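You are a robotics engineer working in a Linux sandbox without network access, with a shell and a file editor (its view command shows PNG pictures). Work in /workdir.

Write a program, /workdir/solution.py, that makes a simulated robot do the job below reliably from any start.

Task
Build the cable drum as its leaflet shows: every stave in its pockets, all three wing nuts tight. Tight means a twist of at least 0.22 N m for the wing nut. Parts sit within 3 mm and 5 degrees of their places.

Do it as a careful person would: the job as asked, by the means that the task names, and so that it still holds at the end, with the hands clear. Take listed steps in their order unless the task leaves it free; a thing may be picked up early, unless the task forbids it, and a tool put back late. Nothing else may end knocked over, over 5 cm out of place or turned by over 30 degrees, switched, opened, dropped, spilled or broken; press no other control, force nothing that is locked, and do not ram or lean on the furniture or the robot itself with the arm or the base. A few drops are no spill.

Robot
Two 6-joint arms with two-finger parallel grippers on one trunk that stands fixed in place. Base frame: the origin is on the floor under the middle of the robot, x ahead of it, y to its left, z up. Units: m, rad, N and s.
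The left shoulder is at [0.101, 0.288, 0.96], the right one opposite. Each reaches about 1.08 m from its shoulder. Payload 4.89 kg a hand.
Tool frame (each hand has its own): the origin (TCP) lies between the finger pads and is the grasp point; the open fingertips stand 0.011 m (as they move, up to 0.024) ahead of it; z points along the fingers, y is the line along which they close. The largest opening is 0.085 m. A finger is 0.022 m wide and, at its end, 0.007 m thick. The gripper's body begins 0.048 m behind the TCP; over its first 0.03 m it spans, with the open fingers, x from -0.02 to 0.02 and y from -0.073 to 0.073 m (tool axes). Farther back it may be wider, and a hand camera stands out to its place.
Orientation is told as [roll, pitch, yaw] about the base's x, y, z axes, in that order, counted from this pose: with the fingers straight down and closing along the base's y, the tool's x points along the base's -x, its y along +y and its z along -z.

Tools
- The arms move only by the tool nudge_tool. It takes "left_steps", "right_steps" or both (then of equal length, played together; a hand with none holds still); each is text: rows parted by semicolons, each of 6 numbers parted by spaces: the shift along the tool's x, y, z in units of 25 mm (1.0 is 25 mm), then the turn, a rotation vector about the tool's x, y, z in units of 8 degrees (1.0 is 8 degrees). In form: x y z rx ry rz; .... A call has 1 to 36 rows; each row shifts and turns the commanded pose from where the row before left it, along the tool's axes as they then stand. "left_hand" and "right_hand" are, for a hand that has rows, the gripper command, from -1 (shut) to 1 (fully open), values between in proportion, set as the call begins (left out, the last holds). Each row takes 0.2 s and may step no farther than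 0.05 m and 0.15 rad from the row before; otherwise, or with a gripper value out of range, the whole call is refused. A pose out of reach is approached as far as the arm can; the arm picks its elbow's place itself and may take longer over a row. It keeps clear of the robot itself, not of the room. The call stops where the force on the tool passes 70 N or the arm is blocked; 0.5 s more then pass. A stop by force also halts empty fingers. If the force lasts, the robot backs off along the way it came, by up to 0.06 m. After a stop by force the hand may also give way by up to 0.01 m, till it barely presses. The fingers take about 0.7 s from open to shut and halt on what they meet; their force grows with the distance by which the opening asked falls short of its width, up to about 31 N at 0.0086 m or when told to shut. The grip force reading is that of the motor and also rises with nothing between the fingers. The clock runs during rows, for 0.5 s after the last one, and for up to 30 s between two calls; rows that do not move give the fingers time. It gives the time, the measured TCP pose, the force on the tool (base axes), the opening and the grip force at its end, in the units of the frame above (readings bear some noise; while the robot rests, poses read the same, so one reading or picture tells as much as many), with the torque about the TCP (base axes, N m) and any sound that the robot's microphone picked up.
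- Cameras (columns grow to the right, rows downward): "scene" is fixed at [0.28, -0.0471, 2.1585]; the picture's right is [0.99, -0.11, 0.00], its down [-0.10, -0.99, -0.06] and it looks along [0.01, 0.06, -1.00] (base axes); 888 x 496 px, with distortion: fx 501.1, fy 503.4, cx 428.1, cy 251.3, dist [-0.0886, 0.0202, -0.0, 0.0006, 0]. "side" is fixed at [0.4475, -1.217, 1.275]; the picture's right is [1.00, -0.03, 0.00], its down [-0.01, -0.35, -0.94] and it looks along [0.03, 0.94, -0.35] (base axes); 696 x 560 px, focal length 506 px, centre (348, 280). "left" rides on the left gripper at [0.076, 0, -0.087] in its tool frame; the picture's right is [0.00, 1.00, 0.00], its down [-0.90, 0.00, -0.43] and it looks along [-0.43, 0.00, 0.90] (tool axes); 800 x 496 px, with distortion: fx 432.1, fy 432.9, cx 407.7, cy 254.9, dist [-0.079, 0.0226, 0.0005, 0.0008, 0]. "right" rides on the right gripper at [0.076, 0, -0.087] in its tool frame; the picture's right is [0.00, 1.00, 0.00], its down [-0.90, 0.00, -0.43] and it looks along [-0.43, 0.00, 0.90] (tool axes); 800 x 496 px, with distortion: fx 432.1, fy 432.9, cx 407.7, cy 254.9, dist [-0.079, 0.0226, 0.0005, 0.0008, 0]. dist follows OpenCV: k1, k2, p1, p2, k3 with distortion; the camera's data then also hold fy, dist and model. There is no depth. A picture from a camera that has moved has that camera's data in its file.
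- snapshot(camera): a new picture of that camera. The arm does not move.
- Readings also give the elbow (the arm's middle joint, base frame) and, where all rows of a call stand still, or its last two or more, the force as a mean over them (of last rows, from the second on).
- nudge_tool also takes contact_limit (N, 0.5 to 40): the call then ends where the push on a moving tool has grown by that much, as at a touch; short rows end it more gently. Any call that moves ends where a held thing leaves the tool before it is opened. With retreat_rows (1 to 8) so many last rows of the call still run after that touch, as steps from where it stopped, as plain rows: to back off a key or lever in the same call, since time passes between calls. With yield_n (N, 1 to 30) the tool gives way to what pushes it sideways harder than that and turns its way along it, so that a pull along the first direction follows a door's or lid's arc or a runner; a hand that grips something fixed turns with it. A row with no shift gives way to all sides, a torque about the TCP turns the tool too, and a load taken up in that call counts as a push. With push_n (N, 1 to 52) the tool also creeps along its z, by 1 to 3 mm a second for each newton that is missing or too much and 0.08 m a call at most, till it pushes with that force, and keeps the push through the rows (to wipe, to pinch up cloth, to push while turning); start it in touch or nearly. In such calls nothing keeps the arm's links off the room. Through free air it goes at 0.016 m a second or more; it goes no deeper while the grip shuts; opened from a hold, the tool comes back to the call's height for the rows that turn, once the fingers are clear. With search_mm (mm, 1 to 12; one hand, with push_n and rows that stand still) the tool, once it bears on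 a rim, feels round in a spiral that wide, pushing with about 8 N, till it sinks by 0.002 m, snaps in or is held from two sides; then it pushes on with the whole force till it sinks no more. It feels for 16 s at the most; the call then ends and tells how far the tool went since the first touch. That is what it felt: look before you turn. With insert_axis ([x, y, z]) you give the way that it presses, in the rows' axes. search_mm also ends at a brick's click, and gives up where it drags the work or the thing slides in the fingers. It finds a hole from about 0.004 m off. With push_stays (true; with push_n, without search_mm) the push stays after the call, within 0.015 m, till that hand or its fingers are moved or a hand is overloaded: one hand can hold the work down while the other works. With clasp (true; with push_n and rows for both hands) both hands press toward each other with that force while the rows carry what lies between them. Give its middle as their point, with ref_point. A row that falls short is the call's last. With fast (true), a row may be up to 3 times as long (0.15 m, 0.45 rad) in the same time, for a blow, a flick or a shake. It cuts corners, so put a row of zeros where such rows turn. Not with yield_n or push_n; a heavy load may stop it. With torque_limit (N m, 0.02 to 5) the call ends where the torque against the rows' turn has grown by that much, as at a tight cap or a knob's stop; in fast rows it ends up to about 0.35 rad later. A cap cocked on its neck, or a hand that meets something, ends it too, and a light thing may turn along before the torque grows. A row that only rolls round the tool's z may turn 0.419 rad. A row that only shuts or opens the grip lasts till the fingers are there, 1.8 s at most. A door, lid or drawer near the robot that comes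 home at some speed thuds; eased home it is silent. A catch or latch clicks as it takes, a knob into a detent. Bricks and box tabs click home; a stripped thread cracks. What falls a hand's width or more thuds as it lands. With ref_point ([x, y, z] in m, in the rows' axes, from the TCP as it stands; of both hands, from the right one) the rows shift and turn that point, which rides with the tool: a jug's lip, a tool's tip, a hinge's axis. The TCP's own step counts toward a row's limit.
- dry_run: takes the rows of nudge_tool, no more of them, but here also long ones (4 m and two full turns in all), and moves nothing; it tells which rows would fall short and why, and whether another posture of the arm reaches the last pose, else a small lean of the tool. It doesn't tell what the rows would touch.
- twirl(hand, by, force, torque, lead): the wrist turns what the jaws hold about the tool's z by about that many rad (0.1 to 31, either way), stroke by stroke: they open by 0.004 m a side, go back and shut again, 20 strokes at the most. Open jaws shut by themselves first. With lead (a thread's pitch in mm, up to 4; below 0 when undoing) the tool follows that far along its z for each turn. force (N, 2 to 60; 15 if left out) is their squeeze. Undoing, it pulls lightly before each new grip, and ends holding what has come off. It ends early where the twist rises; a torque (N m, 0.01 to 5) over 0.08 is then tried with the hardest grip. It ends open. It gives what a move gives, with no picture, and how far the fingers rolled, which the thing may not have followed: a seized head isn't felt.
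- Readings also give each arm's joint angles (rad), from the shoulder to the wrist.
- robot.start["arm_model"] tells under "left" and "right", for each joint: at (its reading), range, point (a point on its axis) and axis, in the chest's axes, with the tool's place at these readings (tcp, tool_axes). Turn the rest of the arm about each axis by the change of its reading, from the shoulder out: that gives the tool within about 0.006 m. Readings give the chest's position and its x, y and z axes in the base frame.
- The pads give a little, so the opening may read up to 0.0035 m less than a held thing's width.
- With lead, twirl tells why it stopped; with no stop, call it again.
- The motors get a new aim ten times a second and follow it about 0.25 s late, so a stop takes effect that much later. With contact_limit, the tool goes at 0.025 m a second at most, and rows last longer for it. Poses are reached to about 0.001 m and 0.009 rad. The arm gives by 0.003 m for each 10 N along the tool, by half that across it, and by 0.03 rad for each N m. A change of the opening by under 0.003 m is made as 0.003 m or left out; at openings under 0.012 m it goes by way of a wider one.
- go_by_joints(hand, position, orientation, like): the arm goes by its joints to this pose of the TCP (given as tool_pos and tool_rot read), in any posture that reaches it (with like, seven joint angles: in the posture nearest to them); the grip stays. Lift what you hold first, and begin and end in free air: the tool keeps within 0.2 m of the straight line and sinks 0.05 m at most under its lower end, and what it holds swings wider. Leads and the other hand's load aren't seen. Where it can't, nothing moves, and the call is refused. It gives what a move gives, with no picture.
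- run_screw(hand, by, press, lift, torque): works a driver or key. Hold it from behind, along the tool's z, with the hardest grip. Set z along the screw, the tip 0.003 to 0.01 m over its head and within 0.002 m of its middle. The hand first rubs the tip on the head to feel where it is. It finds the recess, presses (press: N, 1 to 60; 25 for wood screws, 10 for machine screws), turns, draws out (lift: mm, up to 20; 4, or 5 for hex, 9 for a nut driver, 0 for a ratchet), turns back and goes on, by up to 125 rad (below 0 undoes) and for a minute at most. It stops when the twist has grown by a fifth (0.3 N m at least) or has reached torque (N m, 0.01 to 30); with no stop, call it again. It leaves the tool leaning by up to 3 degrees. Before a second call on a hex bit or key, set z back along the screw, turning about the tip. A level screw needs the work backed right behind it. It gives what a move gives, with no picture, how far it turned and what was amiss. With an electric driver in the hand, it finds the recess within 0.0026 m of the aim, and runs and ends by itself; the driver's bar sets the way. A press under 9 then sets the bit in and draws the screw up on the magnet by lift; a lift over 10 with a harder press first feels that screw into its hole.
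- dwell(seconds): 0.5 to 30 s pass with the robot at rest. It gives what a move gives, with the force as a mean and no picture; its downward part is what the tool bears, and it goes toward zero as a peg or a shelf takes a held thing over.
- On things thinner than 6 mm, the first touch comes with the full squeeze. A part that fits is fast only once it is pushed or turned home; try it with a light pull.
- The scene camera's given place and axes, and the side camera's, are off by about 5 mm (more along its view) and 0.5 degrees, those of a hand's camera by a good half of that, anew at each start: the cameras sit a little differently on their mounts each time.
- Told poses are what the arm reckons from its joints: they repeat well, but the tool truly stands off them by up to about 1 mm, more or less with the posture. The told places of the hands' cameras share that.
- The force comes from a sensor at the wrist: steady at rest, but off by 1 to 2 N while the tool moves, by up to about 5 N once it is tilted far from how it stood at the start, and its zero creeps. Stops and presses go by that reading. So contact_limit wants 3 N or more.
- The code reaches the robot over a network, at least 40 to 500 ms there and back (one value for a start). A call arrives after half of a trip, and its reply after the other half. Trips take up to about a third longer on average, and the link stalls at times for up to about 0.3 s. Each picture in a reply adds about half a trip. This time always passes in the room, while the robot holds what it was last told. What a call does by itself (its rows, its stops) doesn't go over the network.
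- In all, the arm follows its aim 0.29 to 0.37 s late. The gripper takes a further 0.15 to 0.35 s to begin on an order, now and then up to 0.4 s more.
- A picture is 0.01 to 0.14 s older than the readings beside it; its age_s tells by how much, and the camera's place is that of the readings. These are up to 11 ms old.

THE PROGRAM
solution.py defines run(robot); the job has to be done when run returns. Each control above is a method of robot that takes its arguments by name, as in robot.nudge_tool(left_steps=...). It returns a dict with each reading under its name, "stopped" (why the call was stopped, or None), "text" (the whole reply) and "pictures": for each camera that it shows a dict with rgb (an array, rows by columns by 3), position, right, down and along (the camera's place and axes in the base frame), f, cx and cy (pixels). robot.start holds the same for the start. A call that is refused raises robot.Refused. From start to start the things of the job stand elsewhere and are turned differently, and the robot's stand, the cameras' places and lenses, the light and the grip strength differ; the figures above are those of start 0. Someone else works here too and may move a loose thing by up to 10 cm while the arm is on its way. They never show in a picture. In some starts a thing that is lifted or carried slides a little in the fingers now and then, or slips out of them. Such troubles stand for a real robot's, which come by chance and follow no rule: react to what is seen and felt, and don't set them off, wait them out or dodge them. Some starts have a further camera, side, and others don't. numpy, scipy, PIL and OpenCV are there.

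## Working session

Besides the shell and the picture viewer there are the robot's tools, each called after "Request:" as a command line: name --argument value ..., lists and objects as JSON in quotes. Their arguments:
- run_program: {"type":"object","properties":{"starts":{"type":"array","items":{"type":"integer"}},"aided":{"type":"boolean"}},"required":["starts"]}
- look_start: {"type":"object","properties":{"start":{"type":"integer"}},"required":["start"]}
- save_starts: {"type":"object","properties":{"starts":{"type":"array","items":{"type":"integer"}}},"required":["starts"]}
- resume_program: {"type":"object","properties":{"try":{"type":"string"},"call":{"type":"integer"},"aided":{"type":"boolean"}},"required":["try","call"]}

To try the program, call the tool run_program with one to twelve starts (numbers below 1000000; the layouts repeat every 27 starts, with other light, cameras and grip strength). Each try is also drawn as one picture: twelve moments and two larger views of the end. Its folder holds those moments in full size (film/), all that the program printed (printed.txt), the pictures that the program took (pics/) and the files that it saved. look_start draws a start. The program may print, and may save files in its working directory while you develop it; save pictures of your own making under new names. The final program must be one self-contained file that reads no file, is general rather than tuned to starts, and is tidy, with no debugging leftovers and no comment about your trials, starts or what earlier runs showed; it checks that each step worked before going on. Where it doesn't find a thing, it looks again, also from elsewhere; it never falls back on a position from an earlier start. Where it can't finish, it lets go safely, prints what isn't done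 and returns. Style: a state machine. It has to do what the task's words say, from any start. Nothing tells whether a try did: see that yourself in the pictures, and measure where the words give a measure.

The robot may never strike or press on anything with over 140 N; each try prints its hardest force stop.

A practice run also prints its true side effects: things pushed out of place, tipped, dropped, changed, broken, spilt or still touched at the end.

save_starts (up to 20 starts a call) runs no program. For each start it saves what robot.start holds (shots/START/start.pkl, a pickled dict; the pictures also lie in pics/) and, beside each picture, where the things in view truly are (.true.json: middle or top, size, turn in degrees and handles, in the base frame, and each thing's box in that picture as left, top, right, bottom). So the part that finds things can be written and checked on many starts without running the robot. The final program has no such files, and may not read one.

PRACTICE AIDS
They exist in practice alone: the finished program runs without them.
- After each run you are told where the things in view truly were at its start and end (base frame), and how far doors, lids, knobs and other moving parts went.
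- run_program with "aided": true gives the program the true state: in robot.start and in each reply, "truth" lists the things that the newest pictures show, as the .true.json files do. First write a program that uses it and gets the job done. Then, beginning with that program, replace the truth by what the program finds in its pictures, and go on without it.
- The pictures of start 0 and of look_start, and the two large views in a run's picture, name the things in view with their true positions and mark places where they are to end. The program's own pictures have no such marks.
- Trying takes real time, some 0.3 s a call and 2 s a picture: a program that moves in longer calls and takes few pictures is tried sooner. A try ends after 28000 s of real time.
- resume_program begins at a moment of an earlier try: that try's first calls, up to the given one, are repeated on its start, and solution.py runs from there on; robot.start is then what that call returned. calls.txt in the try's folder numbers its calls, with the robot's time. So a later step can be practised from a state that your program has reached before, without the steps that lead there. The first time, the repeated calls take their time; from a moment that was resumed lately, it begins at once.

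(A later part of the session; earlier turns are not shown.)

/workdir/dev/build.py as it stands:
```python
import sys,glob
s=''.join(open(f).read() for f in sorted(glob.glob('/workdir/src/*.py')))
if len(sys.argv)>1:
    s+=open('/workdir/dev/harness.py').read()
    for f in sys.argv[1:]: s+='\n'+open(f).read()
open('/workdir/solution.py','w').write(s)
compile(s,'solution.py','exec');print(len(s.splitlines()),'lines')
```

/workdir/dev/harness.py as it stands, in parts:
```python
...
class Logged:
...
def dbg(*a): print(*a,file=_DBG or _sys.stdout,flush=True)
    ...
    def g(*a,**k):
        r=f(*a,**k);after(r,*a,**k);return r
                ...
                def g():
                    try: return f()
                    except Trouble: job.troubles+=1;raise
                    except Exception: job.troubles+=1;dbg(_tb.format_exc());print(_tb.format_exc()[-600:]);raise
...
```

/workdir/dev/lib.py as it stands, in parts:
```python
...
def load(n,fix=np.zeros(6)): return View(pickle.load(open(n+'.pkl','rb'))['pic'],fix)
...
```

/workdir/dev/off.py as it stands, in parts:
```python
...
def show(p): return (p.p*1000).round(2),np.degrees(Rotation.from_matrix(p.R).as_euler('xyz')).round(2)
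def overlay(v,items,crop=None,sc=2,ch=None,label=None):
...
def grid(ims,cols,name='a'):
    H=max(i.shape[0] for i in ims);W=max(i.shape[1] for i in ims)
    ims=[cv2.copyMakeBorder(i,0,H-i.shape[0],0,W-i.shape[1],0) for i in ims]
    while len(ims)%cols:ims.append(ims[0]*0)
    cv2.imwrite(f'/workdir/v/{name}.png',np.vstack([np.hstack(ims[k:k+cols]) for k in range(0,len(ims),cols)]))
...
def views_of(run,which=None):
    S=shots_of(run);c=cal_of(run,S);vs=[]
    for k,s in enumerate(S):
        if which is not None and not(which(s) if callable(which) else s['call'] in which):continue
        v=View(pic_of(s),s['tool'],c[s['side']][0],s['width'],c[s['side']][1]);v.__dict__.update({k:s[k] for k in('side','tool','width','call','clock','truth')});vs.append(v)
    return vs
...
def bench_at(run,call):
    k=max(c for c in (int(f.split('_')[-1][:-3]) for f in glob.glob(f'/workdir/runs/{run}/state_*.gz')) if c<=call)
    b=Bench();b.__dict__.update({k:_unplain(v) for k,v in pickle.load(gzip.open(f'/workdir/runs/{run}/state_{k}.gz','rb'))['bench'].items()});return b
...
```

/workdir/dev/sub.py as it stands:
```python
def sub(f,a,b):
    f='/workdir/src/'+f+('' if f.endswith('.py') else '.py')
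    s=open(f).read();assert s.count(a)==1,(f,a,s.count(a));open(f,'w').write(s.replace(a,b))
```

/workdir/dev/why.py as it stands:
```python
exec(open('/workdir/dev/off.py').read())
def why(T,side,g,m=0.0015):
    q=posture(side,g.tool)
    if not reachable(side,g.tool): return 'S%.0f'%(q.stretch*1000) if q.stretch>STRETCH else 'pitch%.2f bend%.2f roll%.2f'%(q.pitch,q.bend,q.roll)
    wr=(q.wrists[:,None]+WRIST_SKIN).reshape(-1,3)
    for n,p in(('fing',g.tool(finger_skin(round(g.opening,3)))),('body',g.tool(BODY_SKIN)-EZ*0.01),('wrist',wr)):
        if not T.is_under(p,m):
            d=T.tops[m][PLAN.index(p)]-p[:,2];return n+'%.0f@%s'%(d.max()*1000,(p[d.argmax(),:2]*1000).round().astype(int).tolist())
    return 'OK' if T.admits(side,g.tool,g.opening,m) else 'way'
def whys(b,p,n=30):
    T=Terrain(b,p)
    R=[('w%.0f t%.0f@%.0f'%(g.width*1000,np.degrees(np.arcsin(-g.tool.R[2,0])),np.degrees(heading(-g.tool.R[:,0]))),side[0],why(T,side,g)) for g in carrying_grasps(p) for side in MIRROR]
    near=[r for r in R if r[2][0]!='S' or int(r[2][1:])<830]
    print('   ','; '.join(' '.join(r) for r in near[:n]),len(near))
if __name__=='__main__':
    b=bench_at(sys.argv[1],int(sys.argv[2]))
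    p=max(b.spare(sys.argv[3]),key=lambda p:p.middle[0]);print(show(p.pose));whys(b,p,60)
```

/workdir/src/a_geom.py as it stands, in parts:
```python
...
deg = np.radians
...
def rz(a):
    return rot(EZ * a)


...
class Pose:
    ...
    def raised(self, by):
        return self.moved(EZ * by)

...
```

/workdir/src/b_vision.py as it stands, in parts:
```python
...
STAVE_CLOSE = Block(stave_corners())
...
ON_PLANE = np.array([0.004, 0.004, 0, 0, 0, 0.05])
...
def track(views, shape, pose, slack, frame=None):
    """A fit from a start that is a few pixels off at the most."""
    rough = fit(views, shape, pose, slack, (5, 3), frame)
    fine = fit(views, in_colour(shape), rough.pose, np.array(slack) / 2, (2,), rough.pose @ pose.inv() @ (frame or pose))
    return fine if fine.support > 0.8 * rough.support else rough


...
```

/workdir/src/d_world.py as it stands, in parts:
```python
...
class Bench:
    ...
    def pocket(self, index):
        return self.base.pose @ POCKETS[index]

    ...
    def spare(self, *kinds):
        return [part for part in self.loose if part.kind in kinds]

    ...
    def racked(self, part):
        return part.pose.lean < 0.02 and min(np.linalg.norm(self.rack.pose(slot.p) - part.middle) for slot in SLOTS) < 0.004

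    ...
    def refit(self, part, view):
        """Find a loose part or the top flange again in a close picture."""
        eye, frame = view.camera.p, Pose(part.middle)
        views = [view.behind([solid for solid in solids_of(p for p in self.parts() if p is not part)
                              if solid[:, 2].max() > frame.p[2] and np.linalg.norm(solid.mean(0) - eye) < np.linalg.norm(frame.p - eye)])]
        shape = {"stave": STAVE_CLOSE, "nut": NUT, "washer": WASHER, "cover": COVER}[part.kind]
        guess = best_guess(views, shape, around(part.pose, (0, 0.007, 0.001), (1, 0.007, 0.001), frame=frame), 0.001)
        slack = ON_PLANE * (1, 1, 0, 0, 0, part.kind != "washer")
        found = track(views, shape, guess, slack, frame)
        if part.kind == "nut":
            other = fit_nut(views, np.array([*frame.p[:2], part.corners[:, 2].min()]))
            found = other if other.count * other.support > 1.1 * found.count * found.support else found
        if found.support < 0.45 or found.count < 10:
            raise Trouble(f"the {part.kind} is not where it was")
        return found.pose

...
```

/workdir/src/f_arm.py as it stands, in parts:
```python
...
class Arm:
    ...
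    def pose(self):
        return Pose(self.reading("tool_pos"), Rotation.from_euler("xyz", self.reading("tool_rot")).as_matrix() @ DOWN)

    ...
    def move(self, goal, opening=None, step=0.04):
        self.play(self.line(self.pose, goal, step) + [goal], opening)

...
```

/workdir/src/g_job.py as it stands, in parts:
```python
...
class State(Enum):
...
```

View /workdir/v/a.png

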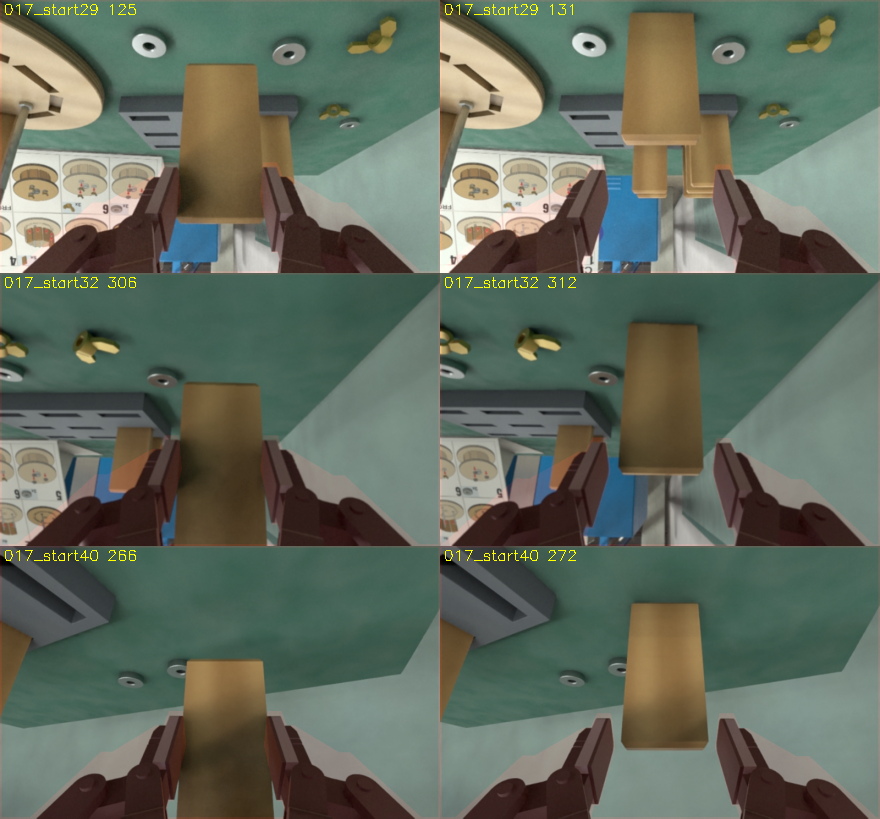

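```bash
cd /workdir; grep -n "ON_PLANE =" src/*.py; sed -n '/^def fit(/,/^def best_fit/p' src/b_vision.py; sed -n '/^def track/,/^def /p' src/b_vision.py; cat > /tmp/v2.py <<'E'
exec(open('/workdir/dev/off.py').read())
for run,c,p,yaw in(('017_start29',131,(692,252.3,789.4),90),('017_start32',312,(698.1,428.2,790.2),-90),('017_start40',272,(739.8,380.2,789.5),-22.5)):
    v=views_of(run,[c])[0];g=Pose(np.array(p)/1000,rz(deg(yaw)))
    for sl in (ON_PLANE,(0.002,0.002,0.001,0,0,0.1),(0.002,0.002,0.001,0.01,0.01,0.05),(0.002,0.002,0.002,0.02,0.02,0.05)):
        f=track([v],STAVE_CLOSE,g,sl,Pose(g.p));print(run,np.array(sl),*show(f.pose),round(f.support,2),f.count)
E
OMP_NUM_THREADS=1 python3 /tmp/v2.py
```

```text
src/b_vision.py:230:ON_PLANE = np.array([0.004, 0.004, 0, 0, 0, 0.05])
def fit(views, shape, pose, slack, reaches=(6, 3, 2), frame=None):
    """Move the shape onto the edges seen. slack: how far it may shift and turn along the frame's axes (0: not)."""
    slack = np.array(slack, float)
    free = np.eye(6)[slack > 0] * slack[slack > 0, None]
    x = np.zeros(len(free))
    frame = frame or pose
    within = frame.inv() @ pose

    def posed(x):
        return frame.nudged(x @ free) @ within

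    def misses(x):
        now = posed(x)
        return np.concatenate([((v.project(now(p)) - q) * n).sum(1) for v, (p, q, n, _) in zip(views, seen)])

    for reach in reaches:
        seen = [seek(v, shape, posed(x), reach) for v in views]
        for scale in (reach / 2, reach / 3, reach / 4, reach / 4):
            r = misses(x)
            J = np.array([(misses(x + 1e-3 * e) - r) * 1e3 for e in np.eye(len(x))]).T
            weight = 0.5 / (1 + (r / scale) ** 2)
            x = x - np.linalg.solve(J.T @ (J * weight[:, None]) + np.eye(len(x)), J.T @ (r * weight) + x)
    count = int((np.abs(misses(x)) < 0.9).sum())
    return Fit(posed(x), count / max(1, sum(s[3] for s in seen)), count)


def best_fit(fits):
def track(views, shape, pose, slack, frame=None):
    """A fit from a start that is a few pixels off at the most."""
    rough = fit(views, shape, pose, slack, (5, 3), frame)
    fine = fit(views, in_colour(shape), rough.pose, np.array(slack) / 2, (2,), rough.pose @ pose.inv() @ (frame or pose))
    return fine if fine.support > 0.8 * rough.support else rough


def best_guess(views, shape, guesses, step, limit=25):
017_start29 [0.004 0.004 0.    0.    0.    0.05 ] [692.07 252.26 789.4 ] [ 0.    0.   89.09] 0.43 41
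017_start29 [0.002 0.002 0.001 0.    0.    0.1  ] [690.82 252.44 790.2 ] [ 0.    0.   89.37] 0.86 83
017_start29 [0.002 0.002 0.001 0.01  0.01  0.05 ] [690.84 252.44 790.23] [-0.11 -0.   89.43] 0.79 76
017_start29 [0.002 0.002 0.002 0.02  0.02  0.05 ] [690.76 252.44 790.3 ] [-0.24  0.02 89.37] 0.81 78
017_start32 [0.004 0.004 0.    0.    0.    0.05 ] [698.77 428.11 790.2 ] [  0.     0.   -91.41] 0.42 38
017_start32 [0.002 0.002 0.001 0.    0.    0.1  ] [697.85 428.13 790.99] [  0.     0.   -92.08] 0.76 68
017_start32 [0.002 0.002 0.001 0.01  0.01  0.05 ] [697.96 428.18 790.99] [  0.05   0.13 -91.06] 0.74 67
017_start32 [0.002 0.002 0.002 0.02  0.02  0.05 ] [697.95 428.17 791.  ] [  0.1    0.15 -90.89] 0.73 66
017_start40 [0.004 0.004 0.    0.    0.    0.05 ] [740.06 380.68 789.5 ] [  0.    0.  -23.2] 0.4 36
017_start40 [0.002 0.002 0.001 0.    0.    0.1  ] [739.73 379.94 790.22] [  0.     0.   -22.62] 0.82 74
017_start40 [0.002 0.002 0.001 0.01  0.01  0.05 ] [739.73 379.94 790.22] [ -0.01   0.01 -22.6 ] 0.82 74
017_start40 [0.002 0.002 0.002 0.02  0.02  0.05 ] [739.74 379.96 790.21] [ -0.03   0.   -22.6 ] 0.82 74
```

```bash
cd /workdir; python3 - <<'E'
exec(open('dev/sub.py').read())
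sub('d_world','''        slack = ON_PLANE * (1, 1, 0, 0, 0, part.kind != "washer")
''','''        slack = (0.004, 0.004, 0.001 * (part.kind == "stave" and not self.racked(part)), 0, 0, 0.05 * (part.kind != "washer"))
''')
E
cat > dev/x_drops.py <<'E'
import warnings;warnings.simplefilter('ignore')
RESUME={}
PATIENCE=400
def STOP(job,state):
    global _JOB
    _JOB=job
    if state is State.RECOVER and getattr(job,'last',None) is State.CHOOSE: job.lost=getattr(job,'lost',0)+1
    job.last=state
    return getattr(job,'lost',0)>2 or job.arms['left'].readings['clock']>2100 or state is State.RUN_NUT and _N['nut']>=LIM['nut']
_play,_take=Arm.play,Arm.take_over
_RNG=[];_N={'stave':0,'cover':0,'washer':0,'nut':0}
LIM={'stave':2,'cover':1,'washer':6,'nut':5}
def take_over(arm,kind,held):
    fresh=arm.load is None;_take(arm,kind,held);arm.drop_at=None
    if not _RNG: _RNG.append(np.random.default_rng(int(arm.robot.start['left_tool_pos'][0]*1e4)))
    r=_RNG[0]
    if fresh and not _JOB.transfer.goal and _N[kind]<LIM[kind] and r.random()<{'stave':0.5*(len(_JOB.bench.filled)>3),'cover':0.5,'washer':0.75,'nut':1}[kind]:
        arm.drop_at=int(r.integers(*{'stave':(12,20),'cover':(10,22)}.get(kind,(6,22))))
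def play(arm,poses,opening=None,**limits):
    if arm.load and getattr(arm,'drop_at',None) is not None and not limits and opening is None:
        if len(poses)<=arm.drop_at: arm.drop_at-=len(poses)
        else:
            k,arm.drop_at=arm.drop_at,None
            if k: _play(arm,poses[:k])
            load,arm.load=arm.load,None;_N[load.kind]+=1
            dbg('!! DROP',load.kind,f'[{arm.robot.n}]',(arm.pose.p*1000).round())
            _play(arm,(poses[k:]+poses[-1:]*3)[:3],load.width+0.012)
            if load.kind in('cover','stave'): arm.move(arm.pose.raised(0.03))
            arm.load=load
            _play(arm,[arm.pose],0)
            return False
    return _play(arm,poses,opening,**limits)
Arm.take_over,Arm.play=take_over,play
E
python3 dev/build.py dev/x_drops.py
```

```text
2143 lines
```

Request:
run_program --starts '[30,34,41,46]' --aided true

```text
start 30: the program ran to its end; ended at 2109 s after 904 calls; force stops 0; side effects: cd nut2 is still touched; picture: runs/018_start30/film.png
truly, at the start (base frame, m): bolted drum flange middle [0.858, -0.061, 0.806], turned 96.0 degrees; bushed drum flange middle [0.81, -0.355, 0.783], turned -90.0 degrees; drum stave middle [0.82, 0.163, 0.796], turned -90.0 degrees; drum stave middle [0.82, 0.235, 0.796], turned -90.0 degrees; drum stave middle [0.82, 0.307, 0.796], turned -90.0 degrees; drum stave middle [0.875, 0.163, 0.796], turned -90.0 degrees; drum stave middle [0.875, 0.235, 0.796], turned -90.0 degrees; drum stave middle [0.875, 0.307, 0.796], turned -90.0 degrees; drum stave middle [0.93, 0.163, 0.796], turned -90.0 degrees; drum stave middle [0.93, 0.235, 0.796], turned -90.0 degrees; drum stave middle [0.93, 0.307, 0.796], turned -90.0 degrees; thick washer middle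 [0.638, 0.218, 0.744], turned 69.0 degrees; thick washer middle [0.646, -0.13, 0.744], turned -47.0 degrees; thick washer middle [0.993, 0.174, 0.744], turned 69.0 degrees; wing nut middle [0.722, 0.107, 0.748], turned -172.0 degrees; wing nut middle [0.867, 0.117, 0.748], turned -9.0 degrees
truly, at the end (base frame, m): bolted drum flange middle [0.742, -0.003, 0.806], turned 71.0 degrees; bushed drum flange middle [0.742, -0.003, 0.854], turned -49.0 degrees; drum stave middle [0.73, -0.077, 0.797], turned 171.0 degrees; drum stave middle [0.812, 0.024, 0.797], turned -69.0 degrees; drum stave middle [0.684, 0.045, 0.797], turned -129.0 degrees; drum stave middle [0.78, -0.067, 0.797], turned -149.0 degrees; drum stave middle [0.778, 0.063, 0.797], turned -29.0 degrees; drum stave middle [0.667, -0.004, 0.797], turned -89.0 degrees; drum stave middle [0.813, -0.027, 0.797], turned -109.0 degrees; drum stave middle [0.728, 0.071, 0.797], turned -169.0 degrees; drum stave middle [0.685, -0.052, 0.797], turned -49.0 degrees; thick washer middle [0.78, 0.031, 0.858], turned 110.0 degrees; thick washer middle [0.752, -0.051, 0.858], turned -174.0 degrees; thick washer middle [0.694, 0.014, 0.858], turned -151.0 degrees; wing nut middle [0.691, 0.296, 0.748], turned 138.0 degrees; wing nut middle [0.742, 0.126, 0.758], turned 54.0 degrees
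[22] PICK: the nut is not where it was
[160] SET_STAVE: the stave has slipped
[187] SET_STAVE: the stave has slipped
[291] SET_COVER: the cover has slipped
[313] PICK: the cover is not where it was
[418] SET_COVER: the cover does not go into its place
[530] SET_WASHER: the washer has slipped
[584] SET_WASHER: the washer has slipped
[635] SET_WASHER: the washer has slipped
[664] SET_WASHER: the washer has slipped
[690] SET_WASHER: the washer has slipped
[731] START_NUT: the nut has slipped
[771] START_NUT: the nut has slipped
[799] START_NUT: the nut has slipped
[825] START_NUT: the nut has slipped
[867] START_NUT: the nut has slipped
t 2109.1 real 3621

start 34: the program ran to its end; ended at 1107 s after 421 calls; force stops 0; side effects: none; picture: runs/018_start34/film.png
truly, at the start (base frame, m): bolted drum flange middle [0.831, -0.072, 0.806], turned -85.0 degrees; bushed drum flange middle [0.81, -0.355, 0.783], turned -90.0 degrees; drum stave middle [0.82, 0.163, 0.796], turned -90.0 degrees; drum stave middle [0.82, 0.235, 0.796], turned -90.0 degrees; drum stave middle [0.82, 0.307, 0.796], turned -90.0 degrees; drum stave middle [0.875, 0.163, 0.796], turned -90.0 degrees; drum stave middle [0.875, 0.235, 0.796], turned -90.0 degrees; drum stave middle [0.875, 0.307, 0.796], turned -90.0 degrees; drum stave middle [0.93, 0.163, 0.796], turned -90.0 degrees; drum stave middle [0.93, 0.235, 0.796], turned -90.0 degrees; drum stave middle [0.93, 0.307, 0.796], turned -90.0 degrees; thick washer middle [1.089, 0.265, 0.744], turned 110.0 degrees; thick washer middle [0.706, 0.348, 0.744], turned -156.0 degrees; thick washer middle [0.682, 0.256, 0.744], turned 19.0 degrees; wing nut middle [0.617, 0.201, 0.748], turned -31.0 degrees; wing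 nut middle [0.731, 0.175, 0.748], turned -45.0 degrees
truly, at the end (base frame, m): bolted drum flange middle [0.75, -0.001, 0.806], turned -74.0 degrees; bushed drum flange middle [0.75, -0.001, 0.854], turned -74.0 degrees; drum stave middle [0.758, -0.075, 0.797], turned -174.0 degrees; drum stave middle [0.811, 0.043, 0.797], turned -54.0 degrees; drum stave middle [0.682, 0.03, 0.797], turned -114.0 degrees; drum stave middle [0.804, -0.053, 0.797], turned -134.0 degrees; drum stave middle [0.769, 0.072, 0.797], turned -14.0 degrees; drum stave middle [0.678, -0.021, 0.797], turned -74.0 degrees; drum stave middle [0.825, -0.006, 0.797], turned -94.0 degrees; drum stave middle [0.717, 0.067, 0.797], turned 26.0 degrees; drum stave middle [0.709, -0.063, 0.797], turned 146.0 degrees; thick washer middle [0.762, 0.311, 0.753], turned 126.0 degrees; thick washer middle [0.714, 0.034, 0.858], turned -50.0 degrees; thick washer middle [0.799, 0.013, 0.858], turned 65.0 degrees; wing nut middle [0.617, 0.201, 0.748], turned -31.0 degrees; wing nut middle [0.729, 0.208, 0.75], turned 46.0 degrees
[151] SET_STAVE: the stave has slipped
[281] SET_WASHER: the washer has slipped
[329] CHOOSE: no washer is in sight and in reach
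[375] CHOOSE: no washer is in sight and in reach
[421] CHOOSE: no washer is in sight and in reach
t 1106.0 real 1514

start 41: the program ran to its end; ended at 2104 s after 940 calls; force stops 0; side effects: cd nut0 on the floor; picture: runs/018_start41/film.png
truly, at the start (base frame, m): bolted drum flange middle [0.831, -0.04, 0.806], turned -177.0 degrees; bushed drum flange middle [0.81, -0.355, 0.783], turned -90.0 degrees; drum stave middle [0.82, 0.163, 0.796], turned -90.0 degrees; drum stave middle [0.82, 0.235, 0.796], turned -90.0 degrees; drum stave middle [0.82, 0.307, 0.796], turned -90.0 degrees; drum stave middle [0.875, 0.163, 0.796], turned -90.0 degrees; drum stave middle [0.875, 0.235, 0.796], turned -90.0 degrees; drum stave middle [0.875, 0.307, 0.796], turned -90.0 degrees; drum stave middle [0.93, 0.163, 0.796], turned -90.0 degrees; drum stave middle [0.93, 0.235, 0.796], turned -90.0 degrees; drum stave middle [0.93, 0.307, 0.796], turned -90.0 degrees; thick washer middle [0.632, -0.073, 0.744], turned 99.0 degrees; thick washer middle [0.68, 0.154, 0.744], turned 74.0 degrees; thick washer middle [0.779, 0.143, 0.744], turned 69.0 degrees; wing nut middle [0.644, -0.003, 0.748], turned 54.0 degrees; wing nut middle [0.623, 0.244, 0.748], turned -136.0 degrees
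truly, at the end (base frame, m): bolted drum flange middle [0.748, -0.001, 0.806], turned -169.0 degrees; bushed drum flange middle [0.748, -0.001, 0.854], turned -49.0 degrees; drum stave middle [0.736, -0.075, 0.797], turned 171.0 degrees; drum stave middle [0.818, 0.025, 0.797], turned -69.0 degrees; drum stave middle [0.69, 0.046, 0.797], turned -129.0 degrees; drum stave middle [0.786, -0.065, 0.797], turned -150.0 degrees; drum stave middle [0.785, 0.064, 0.797], turned -29.0 degrees; drum stave middle [0.673, -0.002, 0.797], turned -89.0 degrees; drum stave middle [0.819, -0.026, 0.797], turned -109.0 degrees; drum stave middle [0.734, 0.072, 0.797], turned 11.0 degrees; drum stave middle [0.691, -0.05, 0.797], turned -49.0 degrees; thick washer middle [0.757, -0.05, 0.858], turned 8.0 degrees; thick washer middle [0.786, 0.032, 0.858], turned 121.0 degrees; thick washer middle [0.701, 0.016, 0.858], turned -106.0 degrees; wing nut middle [0.868, 0.162, 0.01], turned 171.0 degrees; wing nut middle [0.694, 0.315, 0.75], turned 102.0 degrees
[41] STAGE: the washer has slipped
[191] SET_STAVE: the stave has slipped
[218] SET_STAVE: the stave has slipped
[320] SET_COVER: the cover has slipped
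[390] SET_WASHER: the washer has slipped
[417] SET_WASHER: the washer has slipped
[444] SET_WASHER: the washer has slipped
[470] SET_WASHER: the washer has slipped
[514] SET_WASHER: the washer has slipped
[542] SET_WASHER: the washer has slipped
[583] SET_WASHER: the washer has slipped
[650] START_NUT: the nut has slipped
[719] START_NUT: the nut has slipped
[789] START_NUT: the nut has slipped
[847] START_NUT: the nut has slipped
[889] STAGE: the nut has slipped
[897] RECOVER: the nut is not where it was
[940] START_NUT: the nut has slipped
t 2103.8 real 3775

start 46: the program ran to its end; ended at 1385 s after 545 calls; force stops 0; side effects: none; picture: runs/018_start46/film.png
truly, at the start (base frame, m): bolted drum flange middle [0.902, -0.066, 0.806], turned 4.0 degrees; bushed drum flange middle [0.81, -0.355, 0.783], turned -90.0 degrees; drum stave middle [0.82, 0.163, 0.796], turned -90.0 degrees; drum stave middle [0.82, 0.235, 0.796], turned -90.0 degrees; drum stave middle [0.82, 0.307, 0.796], turned -90.0 degrees; drum stave middle [0.875, 0.163, 0.796], turned -90.0 degrees; drum stave middle [0.875, 0.235, 0.796], turned -90.0 degrees; drum stave middle [0.875, 0.307, 0.796], turned -90.0 degrees; drum stave middle [0.93, 0.163, 0.796], turned -90.0 degrees; drum stave middle [0.93, 0.235, 0.796], turned -90.0 degrees; drum stave middle [0.93, 0.307, 0.796], turned -90.0 degrees; thick washer middle [0.699, 0.168, 0.744], turned -71.0 degrees; thick washer middle [0.676, 0.017, 0.744], turned 41.0 degrees; thick washer middle [1.013, 0.287, 0.744], turned -176.0 degrees; wing nut middle [0.673, 0.297, 0.748], turned 52.0 degrees; wing nut middle [0.757, 0.381, 0.748], turned 96.0 degrees
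truly, at the end (base frame, m): bolted drum flange middle [0.75, -0.005, 0.806], turned -33.0 degrees; bushed drum flange middle [0.81, -0.355, 0.783], turned -90.0 degrees; drum stave middle [0.759, -0.079, 0.797], turned -173.0 degrees; drum stave middle [0.81, 0.041, 0.797], turned -53.0 degrees; drum stave middle [0.709, -0.068, 0.797], turned 147.0 degrees; drum stave middle [0.805, -0.056, 0.797], turned 47.0 degrees; drum stave middle [0.767, 0.069, 0.797], turned -13.0 degrees; drum stave middle [0.678, -0.027, 0.797], turned 107.0 degrees; drum stave middle [0.824, -0.009, 0.797], turned -93.0 degrees; drum stave middle [0.72, 0.063, 0.761], turned -4.0 degrees; drum stave middle [0.716, 0.062, 0.817], turned -153.0 degrees; thick washer middle [0.699, 0.168, 0.744], turned -71.0 degrees; thick washer middle [0.701, 0.235, 0.744], turned 64.0 degrees; wing nut middle [0.673, 0.297, 0.748], turned 52.0 degrees; wing nut middle [0.757, 0.381, 0.748], turned 96.0 degrees; wing nut middle [0.694, -0.21, 0.75], turned 114.0 degrees
[68] SET_STAVE: the stave has slipped
[110] SET_STAVE: the stave has slipped
[111] RECOVER: the stave has slipped
[191] SET_STAVE: the stave has slipped
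[234] SET_STAVE: the stave has slipped
[306] CHOOSE: no stave is in sight and in reach
[435] SET_STAVE: the stave does not go into its place
[473] CHOOSE: no stave is in sight and in reach
[545] CHOOSE: no stave is in sight and in reach
t 1385.2 real 2093
```

```bash
cd /workdir; grep -v "^  " runs/018_start46/debug.txt | sed 's/real [0-9]* //' | sed -n '/\[19[0-9]\] RECOVER/,$p' | cut -c1-200 | head -50; grep -A6 "UPDATE" runs/018_start46/debug.txt | grep "UPDATE\| stave \|staves" | tail -32 | cut -c1-120
```

```text
[191] RECOVER t 471.1 real 493
[193] SURVEY t 475.4 real 496
[211] PICK t 509.1 left stave [756.6 207.  746.1] [89.8 -0.5 17.3] grasp [753.9 215.1 764.3] [-179.3  -45.   -73.1] 0.046 goal [754.  200.  789.4] [180.   0. -90.]
[216] STAGE t 537.0 real 563
[224] PICK t 553.7 left stave [754.7 200.4 790.1] [ -0.    0.  -89.7] grasp [754.7 200.4 840.1] [-180.     0.    90.3] 0.012
[230] SET_STAVE t 568.5 real 596
!! DROP stave [231] [730. 118. 987.]
!! [234] SET_STAVE: the stave has slipped
[234] RECOVER t 577.1 real 604
[236] SURVEY t 580.8 real 606
[252] PICK t 609.5 left stave [820.1 306.3 795.4] [ 0.   0.  90.4] grasp [820.1 306.3 845.4] [180.    0.  -89.6] 0.012
[257] SET_STAVE t 633.4 real 663
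[263] PICK t 648.7 left stave [875.1 306.7 795.4] [ 0.   0.  90.4] grasp [875.1 306.7 845.4] [180.    0.   90.4] 0.012
[269] SET_STAVE t 663.2 real 698
[276] PICK t 681.7 left stave [930.1 307.1 795.4] [ 0.   0.  90.4] grasp [930.1 307.1 845.4] [180.    0.  -89.6] 0.012
[282] SET_STAVE t 696.4 real 738
[291] PICK t 715.7 left washer [1014.1  287.8  739.4] [0. 0. 0.] grasp [1012.1  290.2  766.7] [180. -15. -50.] 0.028 goal [878.  394.  739.4] [ 0.   0.  22.5]
[298] STAGE t 731.5 real 777
!! [306] CHOOSE: no stave is in sight and in reach
[306] RECOVER t 745.4 real 791
[307] SURVEY t 749.0 real 793
[353] PICK t 896.6 left stave [675.6  40.3 805.2] [   0.2    0.  -112.6] grasp [675.4  40.4 855.2] [179.8  14.   67.3] 0.012
[359] SET_STAVE t 939.5 real 1104
!! [435] SET_STAVE: the stave does not go into its place
[435] RECOVER t 1062.0 real 1314
[443] SURVEY t 1078.8 real 1339
[459] PICK t 1108.9 left stave [758.5 218.  790.1] [ 0.1 -0.  89.9] grasp [758.6 218.  840.1] [179.9   0.  -90.1] 0.012
[464] SET_STAVE t 1144.6 real 1480
!! [473] CHOOSE: no stave is in sight and in reach
[473] RECOVER t 1162.3 real 1540
[474] SURVEY t 1165.6 real 1545
[520] PICK t 1307.6 left stave [687.1  23.  795.4] [ -12.5    0.  -113.5] grasp [703.4  29.1 852. ] [-167.5    0.    66.5] 0.012
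[525] SET_STAVE t 1346.9 real 1969
!! [545] CHOOSE: no stave is in sight and in reach
     [16] UPDATE 7 z 739.6 
     [19] UPDATE 7 z 739.4 
     [88] UPDATE 8 z 739.4 
        stave [831.6 117.5 763. ] [-77.4 -19.8  56. ] 
     [129] UPDATE 7 z 739.4 
     [211] UPDATE 8 z 739.4 
        stave [756.6 207.  746.1] [89.8 -0.5 17.3] 
     [252] UPDATE 7 z 739.4 
        stave [712.9  61.3 760.9] [89.2  0.5 -8.3] 
     [325] UPDATE 8 z 739.4 
        stave [675.5  40.7 805.4] [-0.  -0.2 67.8] 
     [341] UPDATE 15 z 739.4 
        stave [675.6  40.6 805.2] [-0.1 -0.2 67.7] 
     [353] UPDATE 20 z 739.4 
        stave [675.6  40.3 805.2] [   0.2    0.  -112.6] 
        stave [713.5  62.  761.7] [88.6  1.6 -7.3] 
     [459] UPDATE 7 z 739.4 
        stave [758.5 218.  790.1] [ 0.1 -0.  89.9] 
        stave [715.2  62.6 760.6] [89.7  1.3 -6.4] 
     [492] UPDATE 8 z 739.4 
        stave [687.4  23.  795.4] [ -12.5    0.  -113.4] 
     [508] UPDATE 15 z 739.4 
        stave [687.2  23.  795.4] [ -12.5    0.  -113.4] 
     [520] UPDATE 20 z 739.4 
        stave [687.1  23.  795.4] [ -12.5    0.  -113.5] 
```

View /workdir/runs/018_start46/film.png

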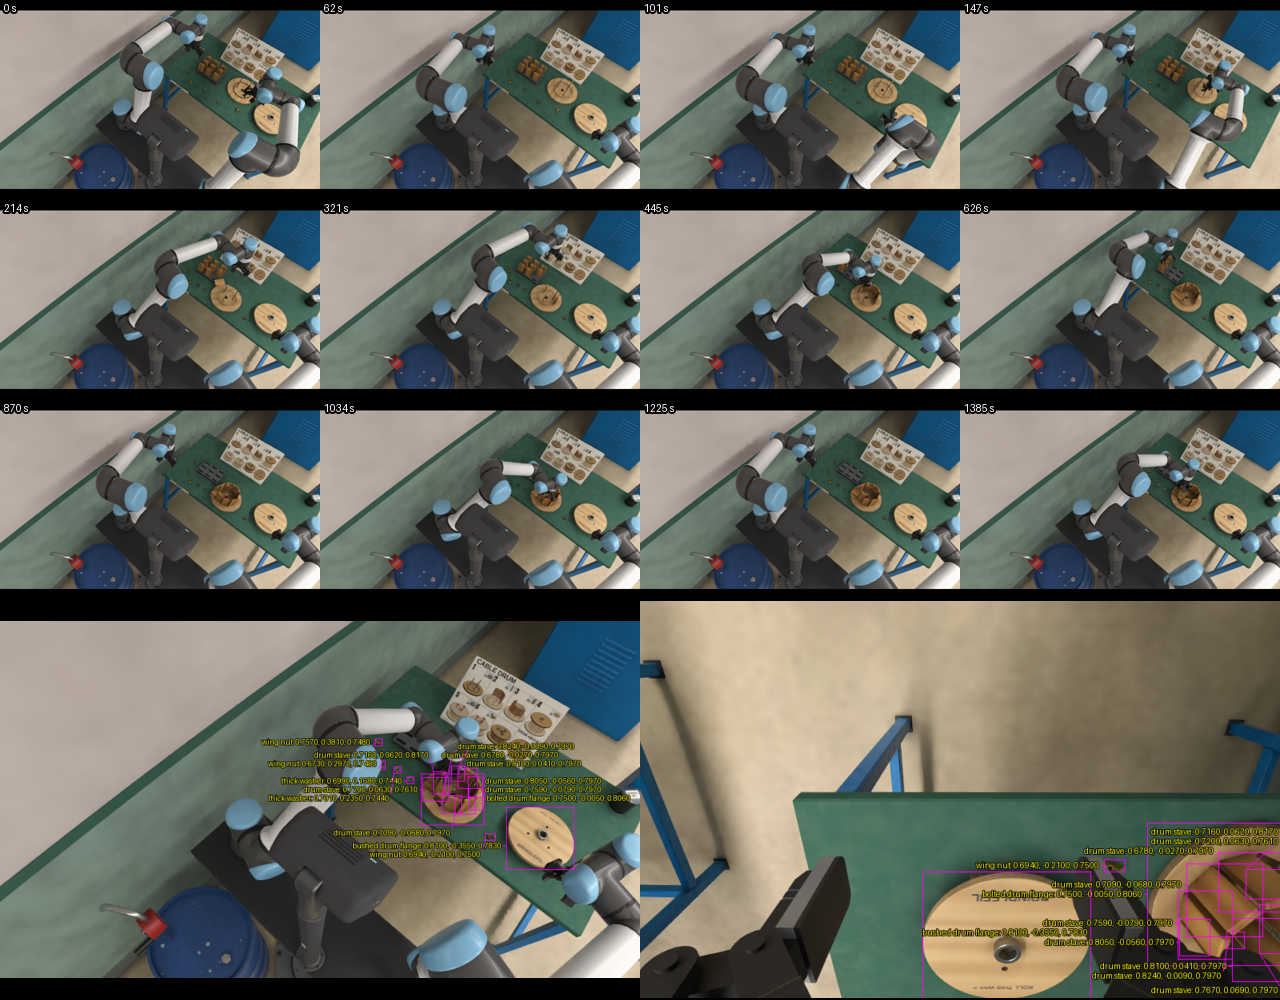

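```bash
cd /workdir; for r in "282 291" "464 473" "525 545"; do set -- $r; awk -v a="[$1] SET" -v b="[$2]" 'index($0,a)==1{f=1} f{print} f&&index($0,b)&&!/^  /{exit}' runs/018_start46/debug.txt | cut -c1-150|head -14; done; cat > /tmp/v3.py <<'E'
exec(open('/workdir/dev/why.py').read().split("if __name__")[0])
b=bench_at('018_start46',252);p=[p for p in b.spare('stave') if not b.racked(p)][0];print(show(b.base.pose),b.filled,[(b.pocket(i).p[:2]*1000).round().tolist() for i in range(9)]);whys(b,p,90)
V=views_of('018_start46',lambda s:236<s['call']<=252 and s['side']=='left' or s['call'] in(284,466))
grid([overlay(v,[(STAVE_CLOSE,p.pose)],None,0.6,label=v.call) for v in V],2)
E
OMP_NUM_THREADS=1 python3 /tmp/v3.py | cut -c1-2500
```

```text
[282] SET_STAVE t 696.4 real 738
     [284] track check_load d [ 0.  -0.2  0.3] ang 0.2 sup 0.93 70
     [284] held [ 0.3 -0.1 49.6] [179.9  -0.  179.9]
     [284] drum [748.2  -3.  754.4] [ 0.   0.  56.6]
     [289] feel False off [2.3 0.9 0.2] F [-2.6, -0.9, 35.0] w 0.0119 load [681.6  27.8 790.6]
[291] PICK t 715.7 real 765 left washer [1014.1  287.8  739.4] [0. 0. 0.] grasp [1012.1  290.2  766.7] [180. -15. -50.] 0.028 goal [878.  394.  739.4]
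[464] SET_STAVE t 1144.6 real 1480
     [466] track check_load d [ 0.   0.1 -0.4] ang 0.1 sup 0.97 73
     [466] held [ 0.1  0.  50.7] [-180.    -0.1 -180. ]
     [466] drum [748.   -2.7 754.4] [ 0.   0.  56.8]
     [471] feel True off [-0.5  2.9 -5. ] F [-0.5, 0.3, 1.1] w 0.0119 load [677.8  30.4 785.4]
!! [473] CHOOSE: no stave is in sight and in reach
[525] SET_STAVE t 1346.9 real 1969
     [527] track check_load d [-0.2 -0.3  3.2] ang 0.2 sup 0.70 55
     [527] held [-11.9  -0.2  54.8] [179.9  -0.2 179.9]
     [527] drum [750.3  -4.1 754.4] [ 0.   0.  57.1]
     [532] feel True off [ 0.2  0.7 14.4] F [-0.5, 1.1, 1.4] w 0.0119 load [715.8  63.7 804.8]
     [533] track check_load d [-1.7 -0.9  0.9] ang 0.7 sup 0.38 30
     [533] held [-10.   -0.2  53.9] [-179.9   -0.8  180. ]
     [538] feel True off [ 0.8  0.1 15.7] F [-1.3, 0.8, 2.5] w 0.0119 load [716.5  62.9 806. ]
     [539] track check_load d [-1.6 -0.7  0.8] ang 1.0 sup 0.46 36
     [539] held [-7.1  0.  42.9] [-180.    -0.1  179.9]
     [543] feel False off [2.5 0.6 1.2] F [-0.2, 2.0, 35.9] w 0.0119 load [718.6  63.2 791.6]
!! [545] CHOOSE: no stave is in sight and in reach
(array([747.77,  -3.61, 754.4 ]), array([ 0.  ,  0.  , 56.68])) {0, 5, 6, 7, 8} [[765.0, 70.0], [714.0, 64.0], [679.0, 26.0], [676.0, -25.0], [706.0, -67.0], [757.0, -78.0], [803.0, -55.0], [823.0, -8.0], [808.0, 41.0]]
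    w46 t-0@-98 r fing91@[748, 67]; w46 t-0@-98 l fing91@[748, 67]; w46 t-0@82 r fing91@[750, 67]; w46 t-0@82 l fing91@[750, 67]; w46 t-45@-99 r fing79@[747, 67]; w46 t-45@-99 l fing79@[747, 67]; w46 t-45@82 l fing83@[744, 67]; w46 t-55@-99 r fing77@[747, 67]; w46 t-55@-99 l fing77@[747, 67]; w46 t-55@82 l fing84@[743, 68]; w46 t35@-98 r S823; w46 t35@-98 l fing83@[743, 67]; w46 t35@81 r fing81@[743, 67]; w46 t35@81 l fing81@[743, 67]; w46 t-20@-98 r fing84@[743, 69]; w46 t-20@-98 l fing84@[743, 69]; w46 t-20@82 r fing81@[743, 68]; w46 t-20@82 l fing81@[743, 68]; w46 t20@-98 r fing81@[743, 68]; w46 t20@-98 l fing81@[743, 68]; w46 t20@82 r fing84@[750, 68]; w46 t20@82 l fing84@[750, 68]; w46 t-35@-99 r fing81@[747, 67]; w46 t-35@-99 l fing81@[747, 67]; w46 t-35@82 r S823; w46 t-35@82 l fing83@[743, 67]; w46 t45@-98 l fing83@[743, 67]; w46 t45@81 r fing79@[743, 68]; w46 t45@81 l fing79@[743, 68]; w46 t-0@-98 r fing45@[772, 38]; w46 t-0@-98 l fing45@[772, 38]; w46 t-0@82 r fing48@[771, 40]; w46 t-0@82 l fing48@[771, 40]; w46 t-45@-99 r body72@[695, -1]; w46 t-45@-99 l body72@[695, -1]; w46 t-45@82 l fing68@[765, 64]; w46 t-55@-99 r body83@[771, -47]; w46 t-55@-99 l body83@[771, -47]; w46 t35@-98 r fing62@[759, 63]; w46 t35@-98 l fing62@[759, 63]; w46 t35@81 r body70@[695, 1]; w46 t35@81 l body70@[695, 1]; w46 t-20@-98 r body57@[700, 1]; w46 t-20@-98 l body57@[700, 1]; w46 t-20@82 r fing54@[760, 65]; w46 t-20@82 l fing54@[760, 65]; w46 t20@-98 r fing54@[762, 65]; w46 t20@-98 l fing54@[762, 65]; w46 t20@82 r body55@[700, 0]; w46 t20@82 l body55@[700, 0]; w46 t-35@-99 r body68@[696, 3]; w46 t-35@-99 l body68@[696, 3]; w46 t-35@82 r fing62@[759, 63]; w46 t-35@82 l fing62@[759, 63]; w46 t45@-98 l fing68@[765, 64]; w46 t45@81 r body74@[695, -3]; w46 t45@81 l body74@[695, -3]; w46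 t-0@-98 r fing91@[750, 67]; w46 t-0@-98 l fing91@[750, 67]; w46 t-0@82 r fing91@[752, 79]; w46 t-0@82 l fing91@[752, 79]; w46 t-45@-99 r fing92@[751, 74]; w46 t-45@-99 l fing92@[751, 74]; w46 t-45@82 l fing92@[751, 78]; w46 t-55@82 l fing92@[751, 76]; w46 t35@-98 l fing91@[750, 80]; w46 t35@81 r fing91@[748, 72]; w46 t35@81 l fing91@[748, 72]; w46 t-20@-98 r fing91@[750, 69]; w46 t-20@-98 l fing91@[750, 69]; w46 t-20@82 r fing90@[748, 80]; w46 t-20@82 l fing90@[748, 80]; w46 t20@-98 r fing90@[748, 80]; w46 t20@-98 l fing90@[748, 80]; w46 t20@82 r fing91@[748, 69]; w46 t20@82 l fing91@[748, 69]; w46 t-35@-99 r fing91@[751, 72]; w46 t-35@-99 l fing91@[751, 72]; w46 t-35@82 l fing91@[749, 81]
```

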